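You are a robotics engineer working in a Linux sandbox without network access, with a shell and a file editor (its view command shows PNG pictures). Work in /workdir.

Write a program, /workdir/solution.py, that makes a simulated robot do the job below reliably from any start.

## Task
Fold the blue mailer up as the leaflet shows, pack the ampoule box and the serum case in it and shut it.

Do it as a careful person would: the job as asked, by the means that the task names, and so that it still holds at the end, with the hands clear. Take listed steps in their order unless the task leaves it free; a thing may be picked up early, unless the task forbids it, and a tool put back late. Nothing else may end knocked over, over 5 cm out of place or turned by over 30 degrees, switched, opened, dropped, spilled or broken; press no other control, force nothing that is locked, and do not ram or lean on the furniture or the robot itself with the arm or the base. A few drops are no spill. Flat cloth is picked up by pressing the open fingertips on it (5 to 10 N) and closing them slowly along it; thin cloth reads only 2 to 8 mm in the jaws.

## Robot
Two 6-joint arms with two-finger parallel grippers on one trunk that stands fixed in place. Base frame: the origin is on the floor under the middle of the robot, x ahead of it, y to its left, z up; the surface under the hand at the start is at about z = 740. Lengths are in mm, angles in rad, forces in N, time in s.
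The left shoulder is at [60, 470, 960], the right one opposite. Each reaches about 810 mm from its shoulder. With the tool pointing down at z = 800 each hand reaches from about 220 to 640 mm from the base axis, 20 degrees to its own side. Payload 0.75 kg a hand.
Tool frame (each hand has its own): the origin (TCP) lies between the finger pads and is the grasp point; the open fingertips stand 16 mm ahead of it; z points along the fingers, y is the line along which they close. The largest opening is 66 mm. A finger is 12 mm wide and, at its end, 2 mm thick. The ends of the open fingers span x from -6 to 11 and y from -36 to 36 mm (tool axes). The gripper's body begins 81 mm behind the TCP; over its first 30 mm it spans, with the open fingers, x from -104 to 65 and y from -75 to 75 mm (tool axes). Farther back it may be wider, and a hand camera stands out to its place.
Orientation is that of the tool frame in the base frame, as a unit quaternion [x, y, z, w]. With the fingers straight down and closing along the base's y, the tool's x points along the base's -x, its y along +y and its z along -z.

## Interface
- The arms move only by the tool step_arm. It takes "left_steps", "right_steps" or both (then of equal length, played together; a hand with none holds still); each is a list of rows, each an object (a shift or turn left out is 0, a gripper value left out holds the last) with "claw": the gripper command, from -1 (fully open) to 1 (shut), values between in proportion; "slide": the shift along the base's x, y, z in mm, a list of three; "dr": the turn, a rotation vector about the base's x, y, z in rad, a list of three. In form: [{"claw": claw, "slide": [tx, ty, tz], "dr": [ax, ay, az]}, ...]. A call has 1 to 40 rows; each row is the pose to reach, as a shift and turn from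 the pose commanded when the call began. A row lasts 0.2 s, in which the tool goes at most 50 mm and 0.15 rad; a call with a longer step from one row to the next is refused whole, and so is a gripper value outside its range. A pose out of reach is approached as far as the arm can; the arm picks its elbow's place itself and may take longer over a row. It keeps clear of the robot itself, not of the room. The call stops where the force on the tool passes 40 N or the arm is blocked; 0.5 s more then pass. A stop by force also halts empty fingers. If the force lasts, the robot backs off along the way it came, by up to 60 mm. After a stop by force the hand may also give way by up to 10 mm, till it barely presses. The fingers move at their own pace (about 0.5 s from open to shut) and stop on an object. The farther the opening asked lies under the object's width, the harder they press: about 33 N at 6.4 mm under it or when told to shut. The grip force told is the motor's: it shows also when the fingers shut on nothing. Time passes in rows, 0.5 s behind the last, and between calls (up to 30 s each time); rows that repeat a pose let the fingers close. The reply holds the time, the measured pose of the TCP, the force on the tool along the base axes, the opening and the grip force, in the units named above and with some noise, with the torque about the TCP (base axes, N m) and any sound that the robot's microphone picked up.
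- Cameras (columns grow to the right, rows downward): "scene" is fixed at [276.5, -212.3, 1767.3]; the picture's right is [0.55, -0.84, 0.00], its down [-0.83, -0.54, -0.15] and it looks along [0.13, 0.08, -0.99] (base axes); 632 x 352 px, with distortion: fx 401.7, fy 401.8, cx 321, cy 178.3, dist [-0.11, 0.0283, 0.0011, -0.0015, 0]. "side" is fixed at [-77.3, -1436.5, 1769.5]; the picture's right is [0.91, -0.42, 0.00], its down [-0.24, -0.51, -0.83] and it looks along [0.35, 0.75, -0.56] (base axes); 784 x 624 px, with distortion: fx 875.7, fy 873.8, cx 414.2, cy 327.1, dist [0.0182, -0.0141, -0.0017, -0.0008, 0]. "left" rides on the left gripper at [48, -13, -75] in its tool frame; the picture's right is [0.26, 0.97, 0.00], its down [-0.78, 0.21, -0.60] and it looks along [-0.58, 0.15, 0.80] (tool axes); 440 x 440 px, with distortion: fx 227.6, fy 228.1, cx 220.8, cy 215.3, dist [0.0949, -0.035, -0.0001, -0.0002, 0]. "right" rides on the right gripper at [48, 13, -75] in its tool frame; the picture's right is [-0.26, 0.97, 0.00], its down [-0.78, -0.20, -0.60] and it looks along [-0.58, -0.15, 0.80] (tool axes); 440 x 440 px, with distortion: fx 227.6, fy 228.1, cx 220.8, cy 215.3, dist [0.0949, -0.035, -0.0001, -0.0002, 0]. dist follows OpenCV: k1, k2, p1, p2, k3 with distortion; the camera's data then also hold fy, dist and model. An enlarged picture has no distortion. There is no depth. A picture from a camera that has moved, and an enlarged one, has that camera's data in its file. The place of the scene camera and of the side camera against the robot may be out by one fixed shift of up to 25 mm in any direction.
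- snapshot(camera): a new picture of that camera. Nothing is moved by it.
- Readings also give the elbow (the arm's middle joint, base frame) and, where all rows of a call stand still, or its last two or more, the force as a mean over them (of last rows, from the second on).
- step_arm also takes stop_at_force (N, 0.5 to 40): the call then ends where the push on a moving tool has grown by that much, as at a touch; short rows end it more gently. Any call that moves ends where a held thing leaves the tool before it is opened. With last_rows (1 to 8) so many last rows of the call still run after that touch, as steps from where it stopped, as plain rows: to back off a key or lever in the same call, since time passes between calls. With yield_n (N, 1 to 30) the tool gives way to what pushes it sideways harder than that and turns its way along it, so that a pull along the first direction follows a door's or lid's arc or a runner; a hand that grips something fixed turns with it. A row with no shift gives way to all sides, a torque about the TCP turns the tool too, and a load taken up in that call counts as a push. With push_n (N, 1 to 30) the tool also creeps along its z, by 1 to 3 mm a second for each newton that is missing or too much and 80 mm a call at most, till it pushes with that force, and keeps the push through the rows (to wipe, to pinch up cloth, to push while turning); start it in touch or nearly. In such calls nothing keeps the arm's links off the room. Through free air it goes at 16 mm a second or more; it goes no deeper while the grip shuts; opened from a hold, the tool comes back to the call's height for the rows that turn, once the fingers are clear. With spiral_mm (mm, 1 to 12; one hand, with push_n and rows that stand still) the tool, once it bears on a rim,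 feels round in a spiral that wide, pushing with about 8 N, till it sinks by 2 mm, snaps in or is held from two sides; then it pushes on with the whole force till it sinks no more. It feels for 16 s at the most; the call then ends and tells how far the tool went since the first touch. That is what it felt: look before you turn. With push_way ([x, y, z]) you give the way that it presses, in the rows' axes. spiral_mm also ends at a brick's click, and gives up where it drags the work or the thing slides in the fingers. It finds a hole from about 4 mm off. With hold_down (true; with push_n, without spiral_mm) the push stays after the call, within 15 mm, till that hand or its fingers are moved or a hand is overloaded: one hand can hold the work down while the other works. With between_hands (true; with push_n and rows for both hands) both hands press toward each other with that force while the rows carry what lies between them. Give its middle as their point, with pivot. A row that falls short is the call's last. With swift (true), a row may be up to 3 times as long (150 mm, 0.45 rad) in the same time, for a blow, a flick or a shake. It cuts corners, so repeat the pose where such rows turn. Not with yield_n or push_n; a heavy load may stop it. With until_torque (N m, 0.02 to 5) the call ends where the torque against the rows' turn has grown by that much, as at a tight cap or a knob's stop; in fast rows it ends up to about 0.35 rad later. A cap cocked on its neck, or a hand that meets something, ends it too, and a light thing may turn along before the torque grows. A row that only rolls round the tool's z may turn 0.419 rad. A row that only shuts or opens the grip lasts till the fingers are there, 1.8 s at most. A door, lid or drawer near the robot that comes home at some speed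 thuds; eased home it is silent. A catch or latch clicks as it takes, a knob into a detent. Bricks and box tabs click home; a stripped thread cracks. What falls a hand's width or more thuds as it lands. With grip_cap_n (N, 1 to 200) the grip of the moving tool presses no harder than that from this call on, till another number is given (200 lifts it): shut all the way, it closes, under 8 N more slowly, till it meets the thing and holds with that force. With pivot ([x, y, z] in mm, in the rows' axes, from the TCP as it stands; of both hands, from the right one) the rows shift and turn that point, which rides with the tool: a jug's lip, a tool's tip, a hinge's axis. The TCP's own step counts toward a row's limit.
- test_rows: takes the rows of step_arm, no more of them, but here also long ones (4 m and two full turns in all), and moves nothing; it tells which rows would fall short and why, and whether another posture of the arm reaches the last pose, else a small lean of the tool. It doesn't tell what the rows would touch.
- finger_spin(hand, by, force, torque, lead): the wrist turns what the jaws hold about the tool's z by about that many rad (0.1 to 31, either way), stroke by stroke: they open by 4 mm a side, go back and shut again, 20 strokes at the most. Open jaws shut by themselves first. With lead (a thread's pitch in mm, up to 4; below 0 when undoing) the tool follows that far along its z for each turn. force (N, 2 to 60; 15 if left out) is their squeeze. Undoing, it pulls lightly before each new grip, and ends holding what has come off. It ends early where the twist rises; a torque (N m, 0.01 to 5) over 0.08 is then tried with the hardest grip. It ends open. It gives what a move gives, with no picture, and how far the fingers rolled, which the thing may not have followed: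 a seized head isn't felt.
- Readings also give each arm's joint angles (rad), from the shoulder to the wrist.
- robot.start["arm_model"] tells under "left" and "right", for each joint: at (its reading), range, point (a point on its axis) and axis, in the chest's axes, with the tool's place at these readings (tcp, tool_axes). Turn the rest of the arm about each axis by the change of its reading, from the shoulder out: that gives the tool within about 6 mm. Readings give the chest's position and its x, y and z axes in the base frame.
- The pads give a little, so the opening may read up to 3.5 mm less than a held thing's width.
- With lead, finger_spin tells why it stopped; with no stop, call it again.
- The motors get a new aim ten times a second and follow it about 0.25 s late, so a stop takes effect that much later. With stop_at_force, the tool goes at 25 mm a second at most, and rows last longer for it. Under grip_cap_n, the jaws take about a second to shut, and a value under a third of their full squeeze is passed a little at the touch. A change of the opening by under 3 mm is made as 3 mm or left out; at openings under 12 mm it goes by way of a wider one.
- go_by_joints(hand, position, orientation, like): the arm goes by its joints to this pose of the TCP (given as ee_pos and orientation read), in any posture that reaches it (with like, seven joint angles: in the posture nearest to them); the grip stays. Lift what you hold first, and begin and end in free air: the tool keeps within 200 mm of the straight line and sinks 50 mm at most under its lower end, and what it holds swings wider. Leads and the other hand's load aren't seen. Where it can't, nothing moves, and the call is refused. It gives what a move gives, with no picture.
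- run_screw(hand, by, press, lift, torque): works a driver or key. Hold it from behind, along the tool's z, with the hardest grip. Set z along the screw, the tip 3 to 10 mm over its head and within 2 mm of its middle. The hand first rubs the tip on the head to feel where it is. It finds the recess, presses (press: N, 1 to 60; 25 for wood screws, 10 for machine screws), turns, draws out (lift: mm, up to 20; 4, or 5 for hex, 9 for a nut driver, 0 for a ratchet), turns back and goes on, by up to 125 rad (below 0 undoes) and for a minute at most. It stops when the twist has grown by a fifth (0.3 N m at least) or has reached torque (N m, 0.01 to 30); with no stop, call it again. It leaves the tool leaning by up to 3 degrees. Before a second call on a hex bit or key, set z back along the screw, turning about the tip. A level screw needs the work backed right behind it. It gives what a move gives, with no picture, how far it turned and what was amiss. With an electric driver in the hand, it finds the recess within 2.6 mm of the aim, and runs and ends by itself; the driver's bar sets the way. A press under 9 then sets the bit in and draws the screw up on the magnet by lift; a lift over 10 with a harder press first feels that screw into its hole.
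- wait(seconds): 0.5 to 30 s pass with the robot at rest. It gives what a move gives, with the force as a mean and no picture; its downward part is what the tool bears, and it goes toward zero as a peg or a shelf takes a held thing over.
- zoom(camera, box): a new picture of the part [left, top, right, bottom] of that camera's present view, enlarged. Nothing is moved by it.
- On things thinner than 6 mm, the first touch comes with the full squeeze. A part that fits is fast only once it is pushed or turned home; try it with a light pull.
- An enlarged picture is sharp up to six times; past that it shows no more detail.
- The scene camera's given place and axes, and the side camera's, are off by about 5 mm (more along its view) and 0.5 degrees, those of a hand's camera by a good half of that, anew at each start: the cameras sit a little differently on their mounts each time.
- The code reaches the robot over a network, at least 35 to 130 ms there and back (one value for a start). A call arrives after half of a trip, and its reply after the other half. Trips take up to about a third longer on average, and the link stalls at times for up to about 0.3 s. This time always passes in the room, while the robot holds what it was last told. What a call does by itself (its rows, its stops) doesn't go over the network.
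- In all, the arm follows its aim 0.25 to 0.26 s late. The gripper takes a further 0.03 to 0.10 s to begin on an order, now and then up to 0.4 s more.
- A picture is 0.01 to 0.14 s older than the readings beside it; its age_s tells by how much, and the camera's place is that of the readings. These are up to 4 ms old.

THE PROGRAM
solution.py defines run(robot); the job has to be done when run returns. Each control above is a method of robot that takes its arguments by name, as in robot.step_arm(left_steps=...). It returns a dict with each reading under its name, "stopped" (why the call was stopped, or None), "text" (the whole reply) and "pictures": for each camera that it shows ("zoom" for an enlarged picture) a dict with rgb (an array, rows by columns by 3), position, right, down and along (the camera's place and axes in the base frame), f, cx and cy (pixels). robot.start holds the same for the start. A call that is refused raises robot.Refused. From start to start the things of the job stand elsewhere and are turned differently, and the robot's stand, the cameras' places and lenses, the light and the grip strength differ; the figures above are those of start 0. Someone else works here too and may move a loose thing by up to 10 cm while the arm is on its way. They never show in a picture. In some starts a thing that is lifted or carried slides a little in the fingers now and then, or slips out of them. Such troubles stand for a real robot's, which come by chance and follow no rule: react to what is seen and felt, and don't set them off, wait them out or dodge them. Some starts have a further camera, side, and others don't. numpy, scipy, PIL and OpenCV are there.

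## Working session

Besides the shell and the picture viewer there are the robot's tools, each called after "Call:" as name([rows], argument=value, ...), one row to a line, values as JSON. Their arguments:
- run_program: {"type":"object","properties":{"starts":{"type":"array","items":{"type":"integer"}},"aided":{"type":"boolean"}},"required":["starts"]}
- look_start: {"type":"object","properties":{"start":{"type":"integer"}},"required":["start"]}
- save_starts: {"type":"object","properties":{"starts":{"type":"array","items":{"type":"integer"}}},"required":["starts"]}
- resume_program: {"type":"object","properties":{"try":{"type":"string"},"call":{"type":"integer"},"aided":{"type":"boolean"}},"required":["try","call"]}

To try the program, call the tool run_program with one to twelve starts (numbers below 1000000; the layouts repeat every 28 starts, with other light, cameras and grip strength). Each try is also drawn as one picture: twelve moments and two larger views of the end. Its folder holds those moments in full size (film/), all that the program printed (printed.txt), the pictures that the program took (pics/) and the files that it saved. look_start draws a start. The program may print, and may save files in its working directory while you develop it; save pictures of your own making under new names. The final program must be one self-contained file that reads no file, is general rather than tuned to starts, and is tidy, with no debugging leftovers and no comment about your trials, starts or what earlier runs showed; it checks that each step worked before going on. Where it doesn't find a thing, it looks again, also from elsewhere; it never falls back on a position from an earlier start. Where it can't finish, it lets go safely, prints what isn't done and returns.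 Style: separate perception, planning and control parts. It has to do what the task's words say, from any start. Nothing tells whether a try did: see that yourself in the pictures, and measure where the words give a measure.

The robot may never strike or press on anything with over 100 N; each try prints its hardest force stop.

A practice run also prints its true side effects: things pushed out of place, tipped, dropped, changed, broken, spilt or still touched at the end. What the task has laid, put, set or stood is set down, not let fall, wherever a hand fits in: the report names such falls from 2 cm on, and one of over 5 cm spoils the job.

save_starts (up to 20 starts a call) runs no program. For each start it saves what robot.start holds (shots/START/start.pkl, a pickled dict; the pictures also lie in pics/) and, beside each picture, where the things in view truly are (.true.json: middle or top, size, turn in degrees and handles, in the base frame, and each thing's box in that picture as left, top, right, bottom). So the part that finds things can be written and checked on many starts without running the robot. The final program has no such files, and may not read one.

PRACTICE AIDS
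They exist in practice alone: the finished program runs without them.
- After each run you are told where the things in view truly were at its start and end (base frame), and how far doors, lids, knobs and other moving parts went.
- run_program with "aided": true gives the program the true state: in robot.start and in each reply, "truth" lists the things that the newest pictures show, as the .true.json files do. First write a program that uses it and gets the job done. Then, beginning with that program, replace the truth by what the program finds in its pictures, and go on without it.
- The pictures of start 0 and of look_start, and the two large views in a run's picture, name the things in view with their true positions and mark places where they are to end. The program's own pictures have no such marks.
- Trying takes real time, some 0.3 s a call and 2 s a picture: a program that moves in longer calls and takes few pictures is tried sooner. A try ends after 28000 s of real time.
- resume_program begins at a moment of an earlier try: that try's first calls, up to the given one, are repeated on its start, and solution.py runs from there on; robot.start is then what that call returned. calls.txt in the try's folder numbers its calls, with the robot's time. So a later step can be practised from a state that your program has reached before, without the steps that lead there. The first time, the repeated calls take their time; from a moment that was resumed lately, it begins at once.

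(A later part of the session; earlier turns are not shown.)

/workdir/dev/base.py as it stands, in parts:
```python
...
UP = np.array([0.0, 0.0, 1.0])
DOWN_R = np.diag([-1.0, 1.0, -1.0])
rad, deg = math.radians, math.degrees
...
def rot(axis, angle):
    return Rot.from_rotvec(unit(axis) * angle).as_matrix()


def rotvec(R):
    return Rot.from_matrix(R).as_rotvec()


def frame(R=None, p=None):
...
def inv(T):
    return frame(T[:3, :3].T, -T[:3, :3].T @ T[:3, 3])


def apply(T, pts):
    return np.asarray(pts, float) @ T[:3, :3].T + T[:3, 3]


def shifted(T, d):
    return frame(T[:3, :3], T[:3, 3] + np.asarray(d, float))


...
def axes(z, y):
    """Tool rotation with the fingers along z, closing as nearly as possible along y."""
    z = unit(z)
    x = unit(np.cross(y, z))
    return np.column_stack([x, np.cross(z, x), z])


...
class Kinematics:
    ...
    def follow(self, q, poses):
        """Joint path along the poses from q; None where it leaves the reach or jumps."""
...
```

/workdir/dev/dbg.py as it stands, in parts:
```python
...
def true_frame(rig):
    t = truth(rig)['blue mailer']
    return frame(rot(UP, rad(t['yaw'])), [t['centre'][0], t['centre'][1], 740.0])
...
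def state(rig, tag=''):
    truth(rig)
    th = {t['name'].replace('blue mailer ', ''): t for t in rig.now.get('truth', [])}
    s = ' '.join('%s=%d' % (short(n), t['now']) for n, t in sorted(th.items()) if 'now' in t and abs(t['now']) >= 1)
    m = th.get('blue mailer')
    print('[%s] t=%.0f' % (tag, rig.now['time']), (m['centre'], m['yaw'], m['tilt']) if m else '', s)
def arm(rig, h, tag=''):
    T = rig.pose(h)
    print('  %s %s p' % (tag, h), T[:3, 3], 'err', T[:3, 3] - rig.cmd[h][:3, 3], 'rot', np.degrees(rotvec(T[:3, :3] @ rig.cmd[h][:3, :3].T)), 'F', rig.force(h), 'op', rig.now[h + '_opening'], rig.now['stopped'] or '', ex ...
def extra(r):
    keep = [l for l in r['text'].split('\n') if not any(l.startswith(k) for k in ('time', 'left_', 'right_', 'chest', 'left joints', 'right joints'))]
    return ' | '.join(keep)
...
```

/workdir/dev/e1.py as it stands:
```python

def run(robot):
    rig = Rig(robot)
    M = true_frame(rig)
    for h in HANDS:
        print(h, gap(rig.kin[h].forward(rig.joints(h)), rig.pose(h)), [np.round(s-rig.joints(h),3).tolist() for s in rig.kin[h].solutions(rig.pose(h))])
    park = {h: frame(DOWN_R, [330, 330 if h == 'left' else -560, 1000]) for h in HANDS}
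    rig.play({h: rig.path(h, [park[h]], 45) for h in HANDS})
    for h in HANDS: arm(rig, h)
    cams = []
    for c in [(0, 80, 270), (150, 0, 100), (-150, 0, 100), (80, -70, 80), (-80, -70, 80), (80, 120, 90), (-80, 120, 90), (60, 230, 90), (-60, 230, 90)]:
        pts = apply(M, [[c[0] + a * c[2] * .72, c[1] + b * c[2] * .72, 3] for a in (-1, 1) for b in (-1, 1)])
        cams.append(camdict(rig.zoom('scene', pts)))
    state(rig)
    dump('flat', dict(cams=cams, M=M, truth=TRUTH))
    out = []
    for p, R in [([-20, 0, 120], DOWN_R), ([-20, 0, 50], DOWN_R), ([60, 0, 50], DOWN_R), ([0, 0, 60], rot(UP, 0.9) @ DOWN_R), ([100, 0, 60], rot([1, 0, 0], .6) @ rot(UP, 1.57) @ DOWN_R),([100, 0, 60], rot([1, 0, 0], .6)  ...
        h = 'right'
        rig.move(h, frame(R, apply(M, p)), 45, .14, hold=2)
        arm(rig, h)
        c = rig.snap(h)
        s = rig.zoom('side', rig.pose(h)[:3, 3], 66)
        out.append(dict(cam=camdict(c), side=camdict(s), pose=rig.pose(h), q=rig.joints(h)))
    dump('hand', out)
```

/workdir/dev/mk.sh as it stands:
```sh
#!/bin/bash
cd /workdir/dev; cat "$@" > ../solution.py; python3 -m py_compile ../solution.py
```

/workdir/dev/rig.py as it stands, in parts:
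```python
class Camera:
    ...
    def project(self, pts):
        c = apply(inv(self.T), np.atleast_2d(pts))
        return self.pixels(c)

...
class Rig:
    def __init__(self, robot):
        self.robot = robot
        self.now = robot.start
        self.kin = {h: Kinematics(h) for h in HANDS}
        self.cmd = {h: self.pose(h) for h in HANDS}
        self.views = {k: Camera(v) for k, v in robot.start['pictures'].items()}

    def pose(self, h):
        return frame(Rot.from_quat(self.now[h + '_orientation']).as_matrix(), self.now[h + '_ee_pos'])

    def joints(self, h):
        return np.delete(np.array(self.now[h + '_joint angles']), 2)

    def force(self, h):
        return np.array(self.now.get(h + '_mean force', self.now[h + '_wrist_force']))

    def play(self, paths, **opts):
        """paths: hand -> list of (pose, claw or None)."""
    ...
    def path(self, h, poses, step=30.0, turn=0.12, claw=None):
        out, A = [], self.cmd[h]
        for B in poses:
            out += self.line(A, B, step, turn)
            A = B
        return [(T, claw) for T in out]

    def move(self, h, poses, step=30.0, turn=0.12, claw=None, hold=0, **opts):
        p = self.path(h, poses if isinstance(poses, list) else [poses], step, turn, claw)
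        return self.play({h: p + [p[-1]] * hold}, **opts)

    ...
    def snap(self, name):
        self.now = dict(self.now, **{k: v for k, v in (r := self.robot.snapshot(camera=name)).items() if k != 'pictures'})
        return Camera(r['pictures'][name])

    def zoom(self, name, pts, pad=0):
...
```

```bash
cd /workdir; python3 - <<'EOF'
s=open('dev/rig.py').read()
s=s.replace("""        self.now = dict(self.now, **{k: v for k, v in (r := self.robot.snapshot(camera=name)).items() if k != 'pictures'})
""","""        r = self.robot.snapshot(camera=name)
        self.now = {**self.now, **r}
""")
open('dev/rig.py','w').write(s)
s=open('dev/e1.py').read()
s=s.replace("def run(robot):\n","def main(robot):\n")
open('dev/e1.py','w').write(s)
open('dev/dbg.py','a').write('''
def run(robot):
    import sys, io, traceback
    f = open('log.txt', 'w'); old = sys.stdout; sys.stdout = f
    try:
        main(robot)
    except Exception:
        traceback.print_exc(file=f); print('EXC', traceback.format_exc()[-300:], file=old)
    finally:
        sys.stdout = old; f.close()
''')
EOF
dev/mk.sh base.py rig.py dbg.py e1.py && echo ok
```

```text
ok
```

Call:
run_program(starts=[0], aided=true)

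```text
start 0: the program ran to its end; ended at 18 s after 28 calls; force stops 0; side effects: none; picture: runs/005_start0/film.png
truly, at the start (base frame, mm): blue mailer middle [371.0, -151.0, 741.0], turned -114.0 degrees; ampoule box middle [436.0, 139.0, 749.0], turned 101.0 degrees; blue mailer inside top [374.0, -153.0, 743.0], turned -114.0 degrees; serum case middle [310.0, -441.0, 749.0], turned 141.0 degrees; blue mailer right back ear middle [405.0, -293.0, 741.0], turned to 0.0 degrees (shut 90.0, open 0.0); blue mailer right lid wing middle [492.0, -318.0, 741.0], turned to 0.0 degrees (shut 90.0, open 0.0); blue mailer right inner wall middle [294.0, -326.0, 741.0], turned to 0.0 degrees (shut 90.0, open 0.0); blue mailer right wall top middle [307.0, -296.0, 741.0], turned to 0.0 degrees (shut 90.0, open 0.0); blue mailer right outer wall middle [321.0, -265.0, 741.0], turned to -0.0 degrees (shut 90.0, open 0.0); blue mailer back wall middle [453.0, -187.0, 741.0], turned to -0.0 degrees (shut 90.0, open 0.0); blue mailer lid middle [533.0, -222.0, 741.0], turned to -0.0 degrees (shut 90.0, open 0.0); blue mailer left front ear middle [336.0, -9.0, 741.0], turned to -0.0 degrees (shut 90.0, open 0.0); blue mailer right front ear middle [243.0, -222.0, 741.0], turned to -0.0 degrees (shut 90.0, open 0.0); blue mailer front wall middle [289.0, -115.0, 741.0], turned to 0.0 degrees (shut 90.0, open 0.0); blue mailer tuck flap middle [610.0, -256.0, 741.0], turned to -0.0 degrees (shut 90.0, open 0.0); blue mailer left outer wall middle [420.0, -37.0, 741.0], turned to -0.0 degrees (shut 90.0, open 0.0)
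truly, at the end (base frame, mm): blue mailer middle [371.0, -151.0, 741.0], turned -114.0 degrees; ampoule box middle [436.0, 139.0, 749.0], turned 101.0 degrees; blue mailer inside top [374.0, -153.0, 743.0], turned -114.0 degrees; serum case middle [310.0, -441.0, 749.0], turned 141.0 degrees; blue mailer right outer wall middle [321.0, -265.0, 741.0], turned to -0.0 degrees (shut 90.0, open 0.0); blue mailer right wall top middle [307.0, -296.0, 741.0], turned to 0.0 degrees (shut 90.0, open 0.0); blue mailer right front ear middle [243.0, -222.0, 741.0], turned to -0.0 degrees (shut 90.0, open 0.0); blue mailer right inner wall middle [294.0, -326.0, 741.0], turned to 0.0 degrees (shut 90.0, open 0.0); blue mailer right back ear middle [405.0, -293.0, 741.0], turned to 0.0 degrees (shut 90.0, open 0.0); blue mailer front wall middle [289.0, -115.0, 741.0], turned to 0.0 degrees (shut 90.0, open 0.0); blue mailer back wall middle [453.0, -187.0, 741.0], turned to -0.0 degrees (shut 90.0, open 0.0); blue mailer right lid wing middle [492.0, -318.0, 741.0], turned to 0.0 degrees (shut 90.0, open 0.0); blue mailer lid middle [533.0, -222.0, 741.0], turned to -0.0 degrees (shut 90.0, open 0.0); blue mailer left outer wall middle [420.0, -37.0, 741.0], turned to -0.0 degrees (shut 90.0, open 0.0); blue mailer left front ear middle [336.0, -9.0, 741.0], turned to -0.0 degrees (shut 90.0, open 0.0); blue mailer left back ear middle [498.0, -80.0, 741.0], turned to 0.0 degrees (shut 90.0, open 0.0)
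truly, parts that move: blue mailer right back ear turns from 90 (shut) to 0 (open) degrees: 0 at the start, 0 to 0 on the way, 0 at the end; blue mailer right lid wing turns from 90 (shut) to 0 (open) degrees: 0 at the start, 0 to 0 on the way, 0 at the end; blue mailer right inner wall turns from 90 (shut) to 0 (open) degrees: 0 at the start, 0 to 0 on the way, 0 at the end; blue mailer right wall top turns from 90 (shut) to 0 (open) degrees: 0 at the start, 0 to 0 on the way, 0 at the end; blue mailer right outer wall turns from 90 (shut) to 0 (open) degrees: -0 at the start, -0 to -0 on the way, -0 at the end; blue mailer back wall turns from 90 (shut) to 0 (open) degrees: -0 at the start, -0 to -0 on the way, -0 at the end; blue mailer lid turns from 90 (shut) to 0 (open) degrees: -0 at the start, -0 to -0 on the way, -0 at the end; blue mailer left front ear turns from 90 (shut) to 0 (open) degrees: -0 at the start, -0 to -0 on the way, -0 at the end
```

```bash
cd /workdir; ls runs/005_start0; cat runs/005_start0/log.txt; cat > dev/off.py <<'EOF'
import sys,pickle,glob,os
for f in ('base.py','rig.py'): exec(open('/workdir/dev/'+f).read())
np.set_printoptions(precision=1, suppress=True, linewidth=200)
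def mkcam(d):
    c=Camera.__new__(Camera); c.rgb,c.T,c.K,c.dist=d['rgb'],d['T'].copy(),d['K'],d['dist']; return c
def load(p): return pickle.load(open(p,'rb'))
def rectify(c,M,x0,x1,y0,y1,s,z=3):
    X,Y=np.meshgrid(np.arange(x0,x1,1/s),np.arange(y1,y0,-1/s))
    px=c.project(apply(M,np.column_stack([X.ravel(),Y.ravel(),np.full(X.size,z)]))).astype(np.float32)
    return cv2.remap(c.rgb,px[:,0].reshape(X.shape),px[:,1].reshape(X.shape),cv2.INTER_CUBIC)
def save(n,im): cv2.imwrite('/workdir/tmp/'+n+'.png',np.ascontiguousarray(im[:,:,::-1]))
EOF
python3 - <<'EOF'
exec(open('/workdir/dev/off.py').read())
d=load('runs/005_start0/flat.pkl'); M=d['M']
for n,t in d['truth'].items():
    if 'pivot' in t: print(n, apply(inv(M),t['pivot'])[:2], apply(inv(M),t['centre'])[:2])
cams=[mkcam(c) for c in d['cams']]
s=3
ims=[rectify(c,M,-250,250,-140,310,s) for c in cams]
out=ims[0].copy()
for im in ims[1:]:
    m=cv2.erode((im.min(2)>0).astype(np.uint8),np.ones((7,7)))>0
    out[m]=im[m]
save('a',out)
EOF
```

```text
calls.txt
film
film.png
flat.pkl
hand.pkl
log.txt
pics
printed.txt
solution.py
left (np.float64(0.4369658197522845), np.float64(0.00075461035981595)) [[0.0, -0.007, 0.014, -0.001, -0.007, 0.0], [0.0, -0.007, 0.014, 3.141, -3.927, -3.142]]
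right (np.float64(0.7730225003781463), np.float64(0.0017328721109004734)) [[0.001, -0.002, 0.003, -0.001, -0.001, 0.002], [0.001, -0.002, 0.003, 3.14, -2.585, -3.139]]
   left p [ 329.2  328.2 1006. ] err [-0.8 -1.8  6. ] rot [-0.3  0.7 -0. ] F [ 5.9 -2.5  2.6] op 65.9  
   right p [ 331.8 -558.7  998.4] err [ 1.8  1.3 -1.6] rot [ 0.5  0.3 -0.1] F [ 6.7 -1.7 -0.5] op 65.9  
[] t=2 ([371.0, -151.0, 741.0], -114.0, 0) 
   right p [ 378.1 -136.4  860.9] err [-1.  -3.7  0.9] rot [-0.3 -0.3 -0.1] F [-5.5 -5.4  0.2] op 65.9  
   right p [ 379.8 -133.6  795.3] err [ 0.7 -0.9  5.3] rot [-0.  -0.6 -0.1] F [1.4 0.5 2.6] op 65.9  
   right p [ 341.4 -209.   781.8] err [-5.2 -3.2 -8.2] rot [-1.4  0.8 -0.2] F [ 4.7  4.9 -3.8] op 65.9  
   right p [ 370.6 -154.2  801.9] err [-0.4 -3.2  1.9] rot [ 0.4  0.3 -0.2] F [-5.1 -5.7  1.9] op 65.9  
   right p [ 328.  -243.3  796.3] err [-2.3 -0.9 -3.7] rot [-0.1  1.8  0.5] F [ 4.7  2.7 -4.9] op 65.9  
   right p [ 327.4 -244.1  795.9] err [-2.9 -1.7 -4.1] rot [-0.4  0.8 -0.6] F [ 5.1  1.9 -5.4] op 65.9  
right back ear [90.  90.4] [115.9  88.8]
right lid wing [ 81.3 176.3] [103.3 178.5]
right inner wall [161.6   0.8] [191.2   0.8]
right wall top [154.9   1.1] [158.5   0.5]
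right outer wall [94.   0.3] [124.5   0.7]
back wall [-0.  59.1] [-0.5 89.6]
lid [ -0.9 120. ] [ -1.  176.9]
left front ear [-88.7 -90.9] [-115.5  -89.7]
right front ear [ 90.4 -90. ] [116.9 -88.1]
front wall [  1.4 -59.6] [  0.5 -89.6]
tuck flap [ -1.6 234.6] [ -1.3 261. ]
left outer wall [-92.7  -0.8] [-124.1   -1.6]
left inner wall [-161.2   -1.7] [-190.8   -1.7]
```

View /workdir/tmp/a.png

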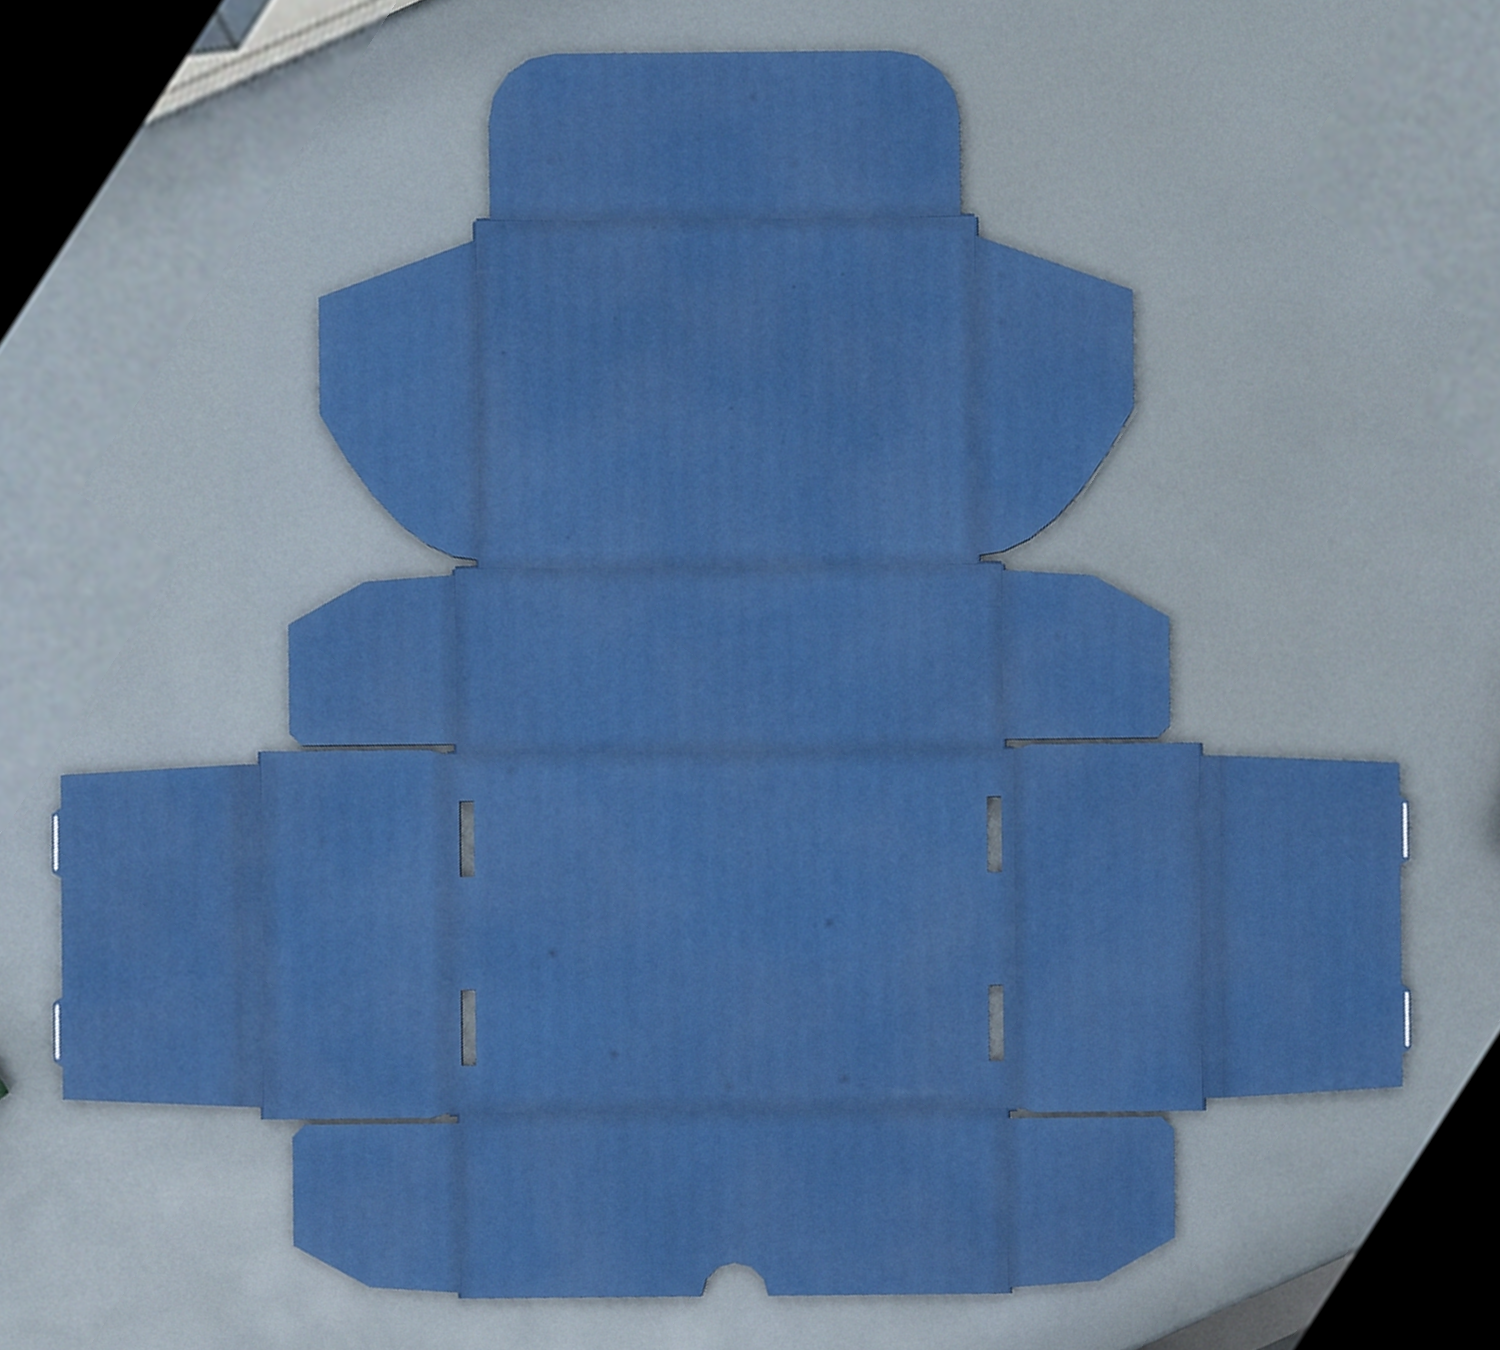

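```bash
cd /workdir; python3 - <<'EOF'
exec(open('/workdir/dev/off.py').read())
R=[(890,51),(917,56),(940,71),(955,95),(959,122),(961,214),(977,215),(977,235),(1132,290),(1134,406),(1033,532),(1000,552),(980,555),(980,562),(1004,563),(1004,571),(1098,575),(1169,618),(1170,730),(1161,738),(1005,740),(1005,746),(1202,743),(1202,756),(1398,763),(1402,1086),(1204,1097),(1204,1110),(1009,1111),(1009,1117),(1166,1118),(1174,1128),(1175,1237),(1102,1279),(1011,1287),(1011,1292),(768,1295),(735,1263),(987,797),(1001,872),(1409,802),(1409,857)]
L=[(558,54),(532,59),(508,75),(493,99),(489,126),(490,219),(474,221),(474,241),(319,297),(320,412),(423,537),(456,556),(477,560),(477,567),(454,568),(454,576),(364,582),(289,625),(290,737),(299,745),(455,745),(455,751),(259,752),(259,765),(61,776),(63,1099),(261,1107),(261,1119),(458,1116),(458,1123),(302,1125),(293,1135),(294,1245),(369,1286),(459,1292),(459,1298),(702,1297),(735,1263),(473,801),(460,876),(52,815),(52,870)]
def mm(P):
    P=(np.array(P)-[731.3,930.5])/3*[1,-1]; a=rad(0.56); return P@np.array([[math.cos(a),-math.sin(a)],[math.sin(a),math.cos(a)]])
a,b=mm(R),mm(L)*[-1,1]
print(((a+b)/2).round(1).tolist()); print(np.abs(a-b).max())
out=load('runs/005_start0/hand.pkl'); M=load('runs/005_start0/flat.pkl')['M']
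P=(a+b)[:38]/2; P=np.vstack([P,P[::-1]*[-1,1]]); P=np.column_stack([P,np.full(len(P),3)])
ims=[]
for o in out:
    c=mkcam(o['cam']); im=c.rgb.copy()
    Q=np.vstack([np.linspace(P[i],P[(i+1)%len(P)],10) for i in range(len(P))])
    Q=apply(M,Q); ok=apply(inv(c.T),Q); ok=(ok[:,2]>0)&(np.hypot(ok[:,0],ok[:,1])<1.4*ok[:,2])
    for p in c.project(Q[ok]): cv2.circle(im,(int(p[0]),int(p[1])),1,(255,255,0),-1)
    ims.append(im)
    print((inv(o['pose'])@c.T)[:3,3], np.degrees(rotvec((inv(o['pose'])@c.T)[:3,:3])))
save('a',np.vstack([np.hstack(ims[:3]),np.hstack(ims[3:])]))
EOF
```

```text
[[55.3, 292.7], [64.2, 291.0], [72.0, 285.8], [77.0, 277.8], [78.3, 268.8], [78.5, 238.0], [83.8, 237.5], [83.8, 230.8], [135.5, 212.3], [135.7, 173.8], [101.7, 132.0], [90.7, 125.5], [83.8, 124.3], [83.8, 122.0], [91.7, 121.7], [91.7, 119.0], [122.3, 117.3], [146.7, 103.0], [146.7, 65.7], [143.7, 63.0], [91.7, 62.7], [91.7, 60.7], [157.2, 61.0], [157.2, 56.7], [222.8, 53.7], [223.2, -54.0], [157.2, -57.2], [157.2, -61.3], [91.8, -61.0], [91.8, -63.2], [144.0, -63.7], [146.8, -67.0], [146.8, -103.5], [122.2, -117.3], [92.0, -119.7], [92.0, -121.5], [11.0, -121.8], [0.0, -110.8], [85.7, 43.8], [90.2, 18.8], [226.2, 40.7], [226.2, 22.3]]
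2.0935683834833583
[ 47.5  11.4 -75. ] [-25.8 -33.3 100.7]
[ 47.5  11.6 -74.9] [-25.7 -33.4 100.7]
[ 47.   11.6 -74.8] [-25.7 -33.4 100.7]
[ 48.9  11.1 -75.1] [-25.7 -33.3 100.7]
[ 49.1  12.1 -75.9] [-25.6 -33.3 100.8]
[ 47.5  11.9 -75.7] [-25.7 -33.4 100.7]
```

View /workdir/tmp/a.png

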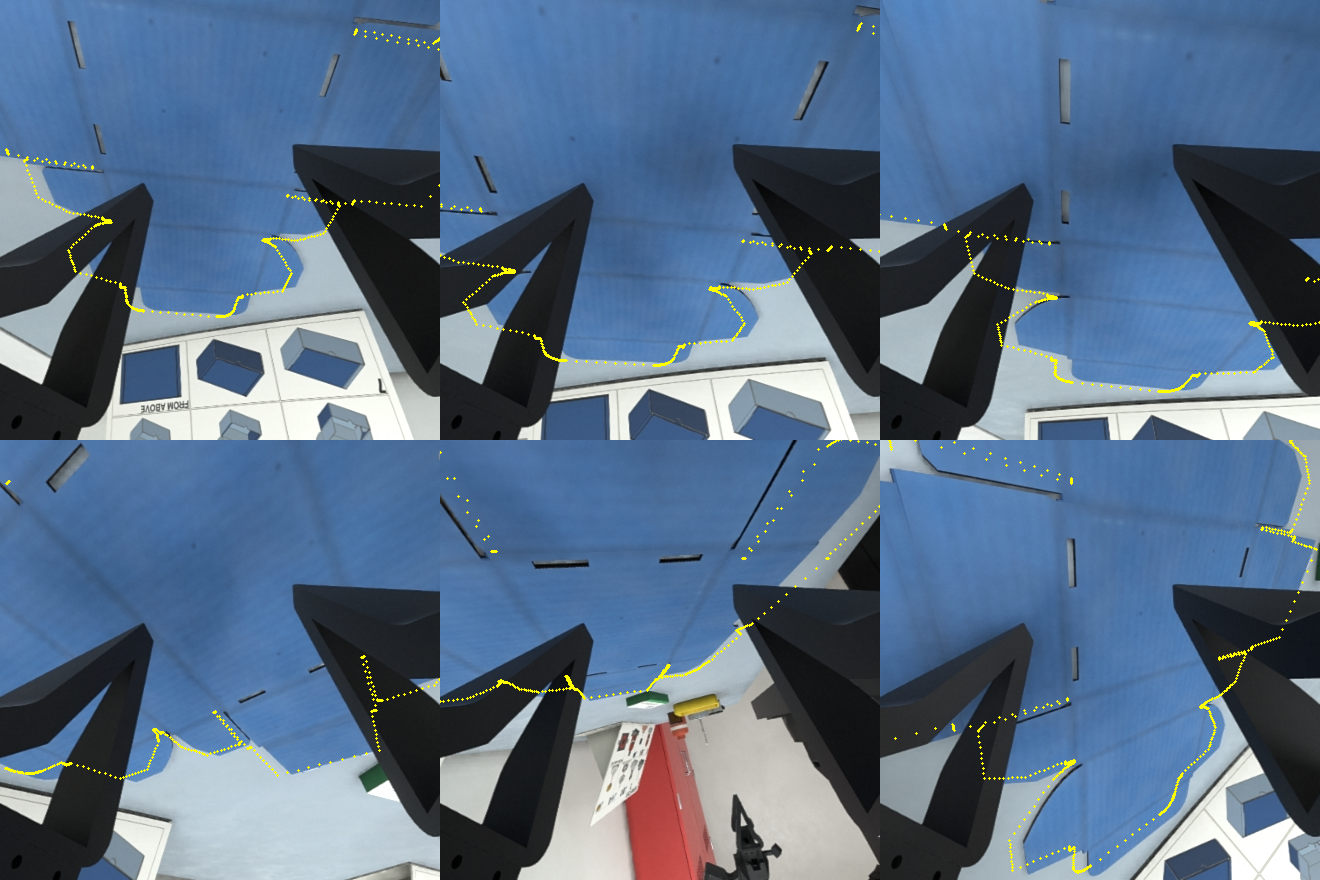

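```bash
cd /workdir; cat > dev/e2.py <<'EOF'

def main(robot):
    rig = Rig(robot)
    M = true_frame(rig)
    h = 'right'
    rig.move('left', frame(DOWN_R, [330, 250, 950]), 45)
    rng = np.random.default_rng(0)
    T0 = frame(rot([1,0,0],.5) @ DOWN_R, [380, -100, 860])
    rig.move(h, T0, 45)
    def jerr():
        q = rig.joints(h); qc = rig.kin[h].follow(q, [rig.cmd[h]])[0]
        return '%s  dp %s F %s' % (np.round((q - qc) * 1000), rig.pose(h)[:3, 3] - rig.cmd[h][:3, 3], np.array(rig.now[h+'_wrist_force']))
    for d in [(30,0,0),(-30,0,0),(0,30,0),(0,-30,0),(0,0,30),(0,0,-30)]:
        rig.move(h, shifted(rig.cmd[h], d), 10)
        print(d, jerr())
        for s in (0.5, 1, 3):
            rig.now = robot.wait(seconds=s); print('    wait', s, jerr())
    print('small steps')
    for d in [(2,0,0)]*5 + [(0,0,2)]*5 + [(0,-2,0)]*5:
        rig.move(h, shifted(rig.cmd[h], d), 10)
        print(d, jerr())
    # drag
    T = frame(rot(UP, rad(-24)) @ DOWN_R, apply(M, [0, 30, 60]))
    rig.move(h, T, 40); arm(rig, h, 'above')
    for dz in (-30, -8, -4, -4, -4, -4, -4):
        rig.move(h, shifted(rig.cmd[h], [0, 0, dz]), 8); arm(rig, h, 'down')
    W = frame(rot(UP, rad(-90)), [380, 0, 740])
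    rig.move(h, W @ inv(M) @ rig.cmd[h], 10, 0.05); arm(rig, h, 'dragged')
    rig.snap('scene'); state(rig)
    rig.move(h, shifted(rig.cmd[h], [0, 0, 80]), 20)
    rig.snap('scene'); state(rig)
EOF
dev/mk.sh base.py rig.py dbg.py e2.py && echo ok
```

```text
ok
```

Call:
run_program(starts=[0], aided=true)

```text
start 0: the program ran to its end; ended at 73 s after 53 calls; force stops 0; side effects: none; picture: runs/006_start0/film.png
truly, at the start (base frame, mm): blue mailer middle [371.0, -151.0, 741.0], turned -114.0 degrees; ampoule box middle [436.0, 139.0, 749.0], turned 101.0 degrees; blue mailer inside top [374.0, -153.0, 743.0], turned -114.0 degrees; serum case middle [310.0, -441.0, 749.0], turned 141.0 degrees; blue mailer right back ear middle [405.0, -293.0, 741.0], turned to 0.0 degrees (shut 90.0, open 0.0); blue mailer right lid wing middle [492.0, -318.0, 741.0], turned to 0.0 degrees (shut 90.0, open 0.0); blue mailer right inner wall middle [294.0, -326.0, 741.0], turned to 0.0 degrees (shut 90.0, open 0.0); blue mailer right wall top middle [307.0, -296.0, 741.0], turned to 0.0 degrees (shut 90.0, open 0.0); blue mailer right outer wall middle [321.0, -265.0, 741.0], turned to -0.0 degrees (shut 90.0, open 0.0); blue mailer back wall middle [453.0, -187.0, 741.0], turned to -0.0 degrees (shut 90.0, open 0.0); blue mailer lid middle [533.0, -222.0, 741.0], turned to -0.0 degrees (shut 90.0, open 0.0); blue mailer left front ear middle [336.0, -9.0, 741.0], turned to -0.0 degrees (shut 90.0, open 0.0); blue mailer right front ear middle [243.0, -222.0, 741.0], turned to -0.0 degrees (shut 90.0, open 0.0); blue mailer front wall middle [289.0, -115.0, 741.0], turned to 0.0 degrees (shut 90.0, open 0.0); blue mailer tuck flap middle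 [610.0, -256.0, 741.0], turned to -0.0 degrees (shut 90.0, open 0.0); blue mailer left outer wall middle [420.0, -37.0, 741.0], turned to -0.0 degrees (shut 90.0, open 0.0)
truly, at the end (base frame, mm): blue mailer middle [378.0, -22.0, 742.0], turned -104.0 degrees; ampoule box middle [447.0, 244.0, 749.0], turned 70.0 degrees; blue mailer inside top [382.0, -23.0, 743.0], turned -104.0 degrees; serum case middle [310.0, -441.0, 749.0], turned 141.0 degrees; blue mailer back wall middle [465.0, -44.0, 741.0], turned to -0.0 degrees (shut 90.0, open 0.0); blue mailer left outer wall middle [407.0, 98.0, 741.0], turned to -0.0 degrees (shut 90.0, open 0.0); blue mailer left back ear middle [491.0, 70.0, 742.0], turned to 0.0 degrees (shut 90.0, open 0.0); blue mailer front wall middle [291.0, -1.0, 742.0], turned to 0.2 degrees (shut 90.0, open 0.0); blue mailer left wall top middle [416.0, 131.0, 741.0], turned to -0.0 degrees (shut 90.0, open 0.0); blue mailer right outer wall middle [348.0, -142.0, 742.0], turned to 0.1 degrees (shut 90.0, open 0.0); blue mailer right back ear middle [435.0, -156.0, 742.0], turned to 0.1 degrees (shut 90.0, open 0.0); blue mailer lid middle [550.0, -65.0, 742.0], turned to 0.0 degrees (shut 90.0, open 0.0); blue mailer left front ear middle [320.0, 112.0, 742.0], turned to 0.0 degrees (shut 90.0, open 0.0); blue mailer left lid wing middle [576.0, 37.0, 742.0], turned to 0.2 degrees (shut 90.0, open 0.0); blue mailer left inner wall middle [424.0, 164.0, 741.0], turned to 0.0 degrees (shut 90.0, open 0.0); blue mailer right front ear middle [264.0, -114.0, 742.0], turned to 0.0 degrees (shut 90.0, open 0.0)
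truly, parts that move: blue mailer right back ear turns from 90 (shut) to 0 (open) degrees: 0 at the start, 0 to 0.1 on the way, 0.1 at the end; blue mailer right lid wing turns from 90 (shut) to 0 (open) degrees: 0 at the start, 0 to 0 on the way, 0 at the end; blue mailer right inner wall turns from 90 (shut) to 0 (open) degrees: 0 at the start, 0 to 0 on the way, 0 at the end; blue mailer right wall top turns from 90 (shut) to 0 (open) degrees: 0 at the start, -0.1 to 0 on the way, -0.1 at the end; blue mailer right outer wall turns from 90 (shut) to 0 (open) degrees: -0 at the start, -0 to 0.1 on the way, 0.1 at the end; blue mailer back wall turns from 90 (shut) to 0 (open) degrees: -0 at the start, -0 to -0 on the way, -0 at the end; blue mailer lid turns from 90 (shut) to 0 (open) degrees: -0 at the start, -0 to -0 on the way, 0 at the end; blue mailer left front ear turns from 90 (shut) to 0 (open) degrees: -0 at the start, -0 to -0 on the way, 0 at the end
```

```bash
cd /workdir; cat $(ls -d runs/* | tail -1)/log.txt
```

```text
(30, 0, 0) [  3. -12.  17.  -7.  -9.  10.]  dp [-3.  -2.3  0.4] F [-6.5 -4.4  1. ]
    wait 0.5 [ 3. -8. 12. -7. -7. 10.]  dp [-2.3 -1.5  0.5] F [-7.  -4.5  1.2]
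    wait 1 [ 2. -8. 12. -7. -7. 10.]  dp [-2.  -1.4  0.6] F [-5.2 -4.   0. ]
    wait 3 [ 2. -7. 10. -8. -7. 10.]  dp [-1.4 -1.3  0.7] F [-5.6 -2.9  1.6]
(-30, 0, 0) [ -2.  27.   0. -13.  -0.   7.]  dp [ -1.5  -3.9 -13.4] F [ 8.4  6.3 -3.1]
    wait 0.5 [ -2.  25.   2. -11.  -2.   7.]  dp [ -1.8  -3.9 -13.3] F [ 7.1  5.1 -3.5]
    wait 1 [ -2.  25.   3. -11.  -2.   7.]  dp [ -2.   -4.  -13.1] F [ 5.9  4.1 -3.6]
    wait 3 [  0.  23.   5. -11.  -2.   7.]  dp [ -2.4  -4.  -12.7] F [ 5.1  4.  -2.9]
(0, 30, 0) [ -3. -12.  18.  -7.  -7.   7.]  dp [-1.  -4.6  0.6] F [-7.1 -5.8  1.3]
    wait 0.5 [ -1. -11.  14.  -8.  -7.   7.]  dp [-0.6 -4.   0.5] F [-6.3 -5.1  0.6]
    wait 1 [ -1. -11.  13.  -8.  -7.   7.]  dp [-0.5 -3.7  0.6] F [-4.4 -5.7  0.3]
    wait 3 [-1. -9. 11. -8. -5.  7.]  dp [-0.2 -3.1  0.8] F [-3.4 -2.9  0.5]
(0, -30, 0) [  3.  29.  -2. -13.  -0.  14.]  dp [ -3.3  -2.  -13.7] F [ 7.2  6.3 -3.9]
    wait 0.5 [  3.  27.   0. -13.  -0.  14.]  dp [ -3.2  -2.3 -13.5] F [ 6.2  5.2 -2.8]
    wait 1 [  3.  27.   2. -13.  -2.  14.]  dp [ -3.2  -2.4 -13.3] F [ 5.2  5.1 -3. ]
    wait 3 [  3.  25.   2. -11.  -2.  14.]  dp [ -2.9  -2.9 -12.8] F [ 4.   3.7 -2.5]
(0, 0, 30) [ 3. 31. 11. -8. -9.  7.]  dp [ -3.9  -3.7 -18.5] F [ 0.   0.5 -5.3]
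    wait 0.5 [ 3. 31. 11. -8. -8.  7.]  dp [ -3.7  -3.6 -18. ] F [ 0.4  1.2 -4.8]
    wait 1 [  3.  29.   9. -10.  -8.   8.]  dp [ -3.3  -3.6 -17.2] F [ 0.3  1.4 -4. ]
    wait 3 [  1.  27.   7. -10.  -8.   8.]  dp [ -2.7  -3.  -15.9] F [ 0.9  1.9 -4.1]
(0, 0, -30) [  1. -10.   0. -13.  -0.  14.]  dp [ 0.1 -0.1  4.5] F [0.6 0.5 3.7]
    wait 0.5 [  1. -10.   2. -13.  -0.  14.]  dp [ 0.  -0.2  4.1] F [1.3 0.  3.7]
    wait 1 [  1. -10.   2. -13.  -2.  14.]  dp [-0.1 -0.6  3.8] F [-0.3  0.2  2.9]
    wait 3 [  1.  -8.   3. -13.  -2.  14.]  dp [-0.3 -0.9  2.9] F [-0.1 -0.1  2. ]
small steps
(2, 0, 0) [  4.  -9.  10. -10.  -6.  12.]  dp [-2.3 -1.6  0.9] F [-5.6 -3.1  2.1]
(2, 0, 0) [ 7. -9. 12. -8. -8. 13.]  dp [-3.  -1.3  0.3] F [-6.6 -4.5  1. ]
(2, 0, 0) [  6. -10.  14.  -7.  -9.  14.]  dp [-3.4 -1.5  0.8] F [-7.1 -3.8  1.2]
(2, 0, 0) [  6. -11.  17.  -6. -11.  11.]  dp [-3.6 -1.9  0. ] F [-6.7 -5.3  0.6]
(2, 0, 0) [  5. -10.  14.  -6.  -9.  12.]  dp [-2.9 -1.6  0.2] F [-6.3 -4.2  0.5]
(0, 0, 2) [ 5. -4. 11. -8. -9.  7.]  dp [-2.6 -1.5 -1.2] F [-7.1 -4.2  0.2]
(0, 0, 2) [  3.  -0.  13.  -7. -11.   6.]  dp [-2.7 -1.8 -3.2] F [-3.2 -2.9 -0.7]
(0, 0, 2) [ 3.  3. 13. -8. -9.  5.]  dp [-2.9 -2.  -4.9] F [-4.6 -2.4 -0.7]
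(0, 0, 2) [ 3.  7. 12. -8. -8.  6.]  dp [-3.3 -2.9 -7.1] F [-3.7 -2.8 -1.1]
(0, 0, 2) [ 3. 11. 12. -7. -9.  6.]  dp [-3.5 -3.  -8.7] F [-3.5 -2.7 -1.3]
(0, -2, 0) [ 5. 12.  6. -9. -7. 12.]  dp [-2.7 -2.1 -8.4] F [-0.1  1.  -2. ]
(0, -2, 0) [  3.  15.   0. -11.  -6.  15.]  dp [-1.3 -1.1 -8.7] F [ 2.6  3.5 -1.5]
(0, -2, 0) [  3.  19.  -4. -13.  -6.  14.]  dp [-0.5 -0.7 -8.8] F [ 4.   4.3 -2.4]
(0, -2, 0) [  5.  22.  -0. -13.  -5.  14.]  dp [ -2.3  -0.7 -11.3] F [ 5.7  5.2 -2.7]
(0, -2, 0) [  6.  26.  -3. -13.  -5.  16.]  dp [ -1.6  -0.4 -11.8] F [ 5.1  4.8 -2.2]
  above right p [ 396.9 -166.5  801.5] err [-1.5 -3.3  1.5] rot [-0.3 -0.3  0.2] F [-5.1 -6.   0.9] op 65.9  
  down right p [ 398.7 -164.8  774.3] err [ 0.3 -1.6  4.3] rot [-0.1 -0.7  0.2] F [0.3 0.1 4.1] op 65.9  
  down right p [ 399.  -164.7  766.6] err [ 0.6 -1.5  4.6] rot [-0.2 -0.8  0.2] F [1.  0.4 3.3] op 65.9  
  down right p [ 398.6 -164.6  762.6] err [ 0.2 -1.4  4.6] rot [-0.1 -0.7  0.2] F [1.  0.3 2.7] op 65.9  
  down right p [ 398.4 -165.1  758.8] err [-0.  -1.9  4.8] rot [-0.3 -0.6  0.2] F [-0.2 -1.1  4.7] op 65.7  
  down right p [ 399.2 -164.5  758.5] err [ 0.8 -1.3  8.5] rot [-0.1 -0.8  0.3] F [-2.3 -3.3 11.3] op 65.4  
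  down right p [ 399.9 -163.3  758.4] err [ 1.5 -0.1 12.4] rot [ 0.1 -1.2  0.3] F [-5.1 -6.4 15.8] op 65.2  
  down right p [ 400.7 -162.7  758.1] err [ 2.3  0.5 16.1] rot [ 0.4 -1.4  0.3] F [-6.6 -6.7 21.3] op 65.0  
  dragged right p [421.6  -4.4 758. ] err [11.6 -4.4 16. ] rot [ 0.7 -1.7 -1.1] F [ -5.6 -14.1  15.7] op 65.2  
[] t=71 ([386.0, -19.0, 741.0], -105.0, 0) 
[] t=73 ([378.0, -22.0, 742.0], -104.0, 0) 
```

```bash
cd /workdir; cat >> dev/dbg.py <<'EOF'

def at_tip(tip, R, opening=0.0, finger=0):
    return frame(R, np.asarray(tip, float) - R @ [2.5, finger * (opening / 2 + 1), 16])
def tip_of(T, opening=0.0, finger=0):
    return apply(T, [2.5, finger * (opening / 2 + 1), 16])
def settle(rig, h, T, n=3, tol=1.0):
    for i in range(n):
        e = T[:3, 3] - rig.pose(h)[:3, 3]
        if np.linalg.norm(e) < tol: break
        rig.move(h, frame(T[:3, :3], rig.cmd[h][:3, 3] + e))
FILM = []
def look(rig, M, c=(0, 0, 30), w=200, tag='', cam='side'):
    cam_ = rig.views[cam]
    p = apply(M, c)
    pts = [p + cam_.T[:3, 0] * w * a + cam_.T[:3, 1] * w * b * cam_.rgb.shape[0] / cam_.rgb.shape[1] for a in (-1, 1) for b in (-1, 1)]
    z = rig.zoom(cam, pts)
    im = np.ascontiguousarray(z.rgb[:, :, ::-1]); im = cv2.resize(im, (500, 398))
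    cv2.putText(im, tag, (5, 20), 0, 0.7, (0, 255, 255), 2); FILM.append(im)
    ims = FILM + [0 * im] * (-len(FILM) % 4)
    cv2.imwrite('sheet.png', np.vstack([np.hstack(ims[i:i + 4]) for i in range(0, len(ims), 4)]))
    if 'truth' in rig.now:
        rig.snap('scene'); state(rig, tag)
    return z
EOF
cat > dev/e3.py <<'EOF'

def main(robot):
    rig = Rig(robot)
    rig.snap('scene'); M = true_frame(rig)
    X, Y = M[:3, 0], M[:3, 1]
    def lean(d, a): return -UP * math.cos(rad(a)) + d * math.sin(rad(a))
    RL = axes(lean(X, 30), -X); RR = axes(lean(-X, 35), -X)
    rig.play({'left': rig.path('left', [at_tip(apply(M, [-40, -20, 60]), RL)], claw=1), 'right': rig.path('right', [at_tip(apply(M, [165, -90, 50]), RR)], claw=1)})
    rig.move('left', at_tip(apply(M, [-40, -20, -10]), RL), 10); arm(rig, 'left')
    h = 'right'
    rig.move(h, at_tip(apply(M, [165, -90, -5]), RR), 10); arm(rig, h)
    def rep(tag): print(tag, 'tip', apply(inv(M), tip_of(rig.pose(h))), 'cmd', apply(inv(M), tip_of(rig.cmd[h])), 'F', M[:3,:3].T @ rig.force(h), rig.now['stopped'] or '', extra(rig.now))
    for x in (155, 150, 145, 140, 135):
        rig.move(h, at_tip(apply(M, [x, -90, -5]), RR), 5); rep(x)
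    c = (110, -90, 30)
    look(rig, M, c, 90, 'pressed')
    def arc(a, r): return at_tip(apply(M, [90 + r * math.cos(rad(a)), -90, 1.5 + r * math.sin(rad(a))]), RR)
    rig.move(h, [arc(a, 45) for a in (0, 10, 20, 30)], 5); rep('30'); look(rig, M, c, 90, '30')
    rig.move(h, [arc(a, 42) for a in (40, 50, 60)], 5); rep('60'); look(rig, M, c, 90, '60')
    last = 60
    for top in (90, 120, 150):
        rig.move(h, [arc(a, 42) for a in range(last, top + 1, 10)], 5); rep(top); look(rig, M, c, 90, str(top))
        rig.move(h, [arc(a, 42) for a in range(top, 19, -10)], 8); rep('back'); look(rig, M, c, 90, 'back')
        last = 20
    rig.now = robot.wait(seconds=20); look(rig, M, c, 90, 'waited')
EOF
sed -i "s/self.views = {k: Camera(v) for k, v in robot.start\['pictures'\].items()}/self.views = {k: Camera(robot.start['pictures'][k] if k in robot.start['pictures'] else robot.snapshot(camera=k)['pictures'][k]) for k in ('scene', 'side')}/" dev/rig.py
dev/mk.sh base.py rig.py dbg.py e3.py && echo ok; tail -4 runs/006_start0/calls.txt
```

```text
ok
50 71.2 s step_arm
51 71.3 s snapshot
52 72.7 s step_arm
53 72.7 s snapshot
```

Call:
resume_program(try="006_start0", call=52, aided=true)

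```text
start 0: the program ran to its end; ended at 131 s after 40 calls; force stops 0; side effects: trial box is still touched; picture: runs/007_start0/film.png
truly, at the start (base frame, mm): blue mailer middle [371.0, -151.0, 741.0], turned -114.0 degrees; ampoule box middle [436.0, 139.0, 749.0], turned 101.0 degrees; blue mailer inside top [374.0, -153.0, 743.0], turned -114.0 degrees; serum case middle [310.0, -441.0, 749.0], turned 141.0 degrees; blue mailer right back ear middle [405.0, -293.0, 741.0], turned to 0.0 degrees (shut 90.0, open 0.0); blue mailer right lid wing middle [492.0, -318.0, 741.0], turned to 0.0 degrees (shut 90.0, open 0.0); blue mailer right inner wall middle [294.0, -326.0, 741.0], turned to 0.0 degrees (shut 90.0, open 0.0); blue mailer right wall top middle [307.0, -296.0, 741.0], turned to 0.0 degrees (shut 90.0, open 0.0); blue mailer right outer wall middle [321.0, -265.0, 741.0], turned to -0.0 degrees (shut 90.0, open 0.0); blue mailer back wall middle [453.0, -187.0, 741.0], turned to -0.0 degrees (shut 90.0, open 0.0); blue mailer lid middle [533.0, -222.0, 741.0], turned to -0.0 degrees (shut 90.0, open 0.0); blue mailer left front ear middle [336.0, -9.0, 741.0], turned to -0.0 degrees (shut 90.0, open 0.0); blue mailer right front ear middle [243.0, -222.0, 741.0], turned to -0.0 degrees (shut 90.0, open 0.0); blue mailer front wall middle [289.0, -115.0, 741.0], turned to 0.0 degrees (shut 90.0, open 0.0); blue mailer tuck flap middle [610.0, -256.0, 741.0], turned to -0.0 degrees (shut 90.0, open 0.0); blue mailer left outer wall middle [420.0, -37.0, 741.0], turned to -0.0 degrees (shut 90.0, open 0.0)
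truly, at the end (base frame, mm): blue mailer middle [382.0, -30.0, 741.0], turned -104.0 degrees; ampoule box middle [447.0, 244.0, 749.0], turned 70.0 degrees; blue mailer inside top [386.0, -31.0, 743.0], turned -104.0 degrees; serum case middle [310.0, -441.0, 749.0], turned 141.0 degrees; blue mailer right front ear middle [269.0, -122.0, 742.0], turned to 0.0 degrees (shut 90.0, open 0.0); blue mailer left outer wall middle [411.0, 91.0, 741.0], turned to 0.0 degrees (shut 90.0, open 0.0); blue mailer front wall middle [296.0, -9.0, 742.0], turned to 0.2 degrees (shut 90.0, open 0.0); blue mailer left front ear middle [324.0, 104.0, 742.0], turned to 0.0 degrees (shut 90.0, open 0.0); blue mailer left wall top middle [419.0, 124.0, 742.0], turned to -0.0 degrees (shut 90.0, open 0.0); blue mailer right outer wall middle [353.0, -150.0, 742.0], turned to 0.1 degrees (shut 90.0, open 0.0); blue mailer right wall top middle [345.0, -183.0, 742.0], turned to -0.1 degrees (shut 90.0, open 0.0); blue mailer back wall middle [469.0, -51.0, 742.0], turned to -0.0 degrees (shut 90.0, open 0.0); blue mailer left back ear middle [495.0, 62.0, 742.0], turned to 0.0 degrees (shut 90.0, open 0.0); blue mailer right inner wall middle [337.0, -216.0, 742.0], turned to -0.0 degrees (shut 90.0, open 0.0); blue mailer left inner wall middle [427.0, 156.0, 742.0], turned to -0.0 degrees (shut 90.0, open 0.0); blue mailer right back ear middle [441.0, -163.0, 742.0], turned to 0.0 degrees (shut 90.0, open 0.0)
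truly, parts that move: blue mailer right back ear turns from 90 (shut) to 0 (open) degrees: 0 at the start, 0 to 0.1 on the way, 0 at the end; blue mailer right lid wing turns from 90 (shut) to 0 (open) degrees: 0 at the start, 0 to 0 on the way, 0 at the end; blue mailer right inner wall turns from 90 (shut) to 0 (open) degrees: 0 at the start, 0 to 0 on the way, -0 at the end; blue mailer right wall top turns from 90 (shut) to 0 (open) degrees: 0 at the start, -0.1 to 0 on the way, -0.1 at the end; blue mailer right outer wall turns from 90 (shut) to 0 (open) degrees: -0 at the start, -0 to 0.1 on the way, 0.1 at the end; blue mailer back wall turns from 90 (shut) to 0 (open) degrees: -0 at the start, -0 to -0 on the way, -0 at the end; blue mailer lid turns from 90 (shut) to 0 (open) degrees: -0 at the start, -0 to -0 on the way, 0 at the end; blue mailer left front ear turns from 90 (shut) to 0 (open) degrees: -0 at the start, -0 to -0 on the way, 0 at the end
```

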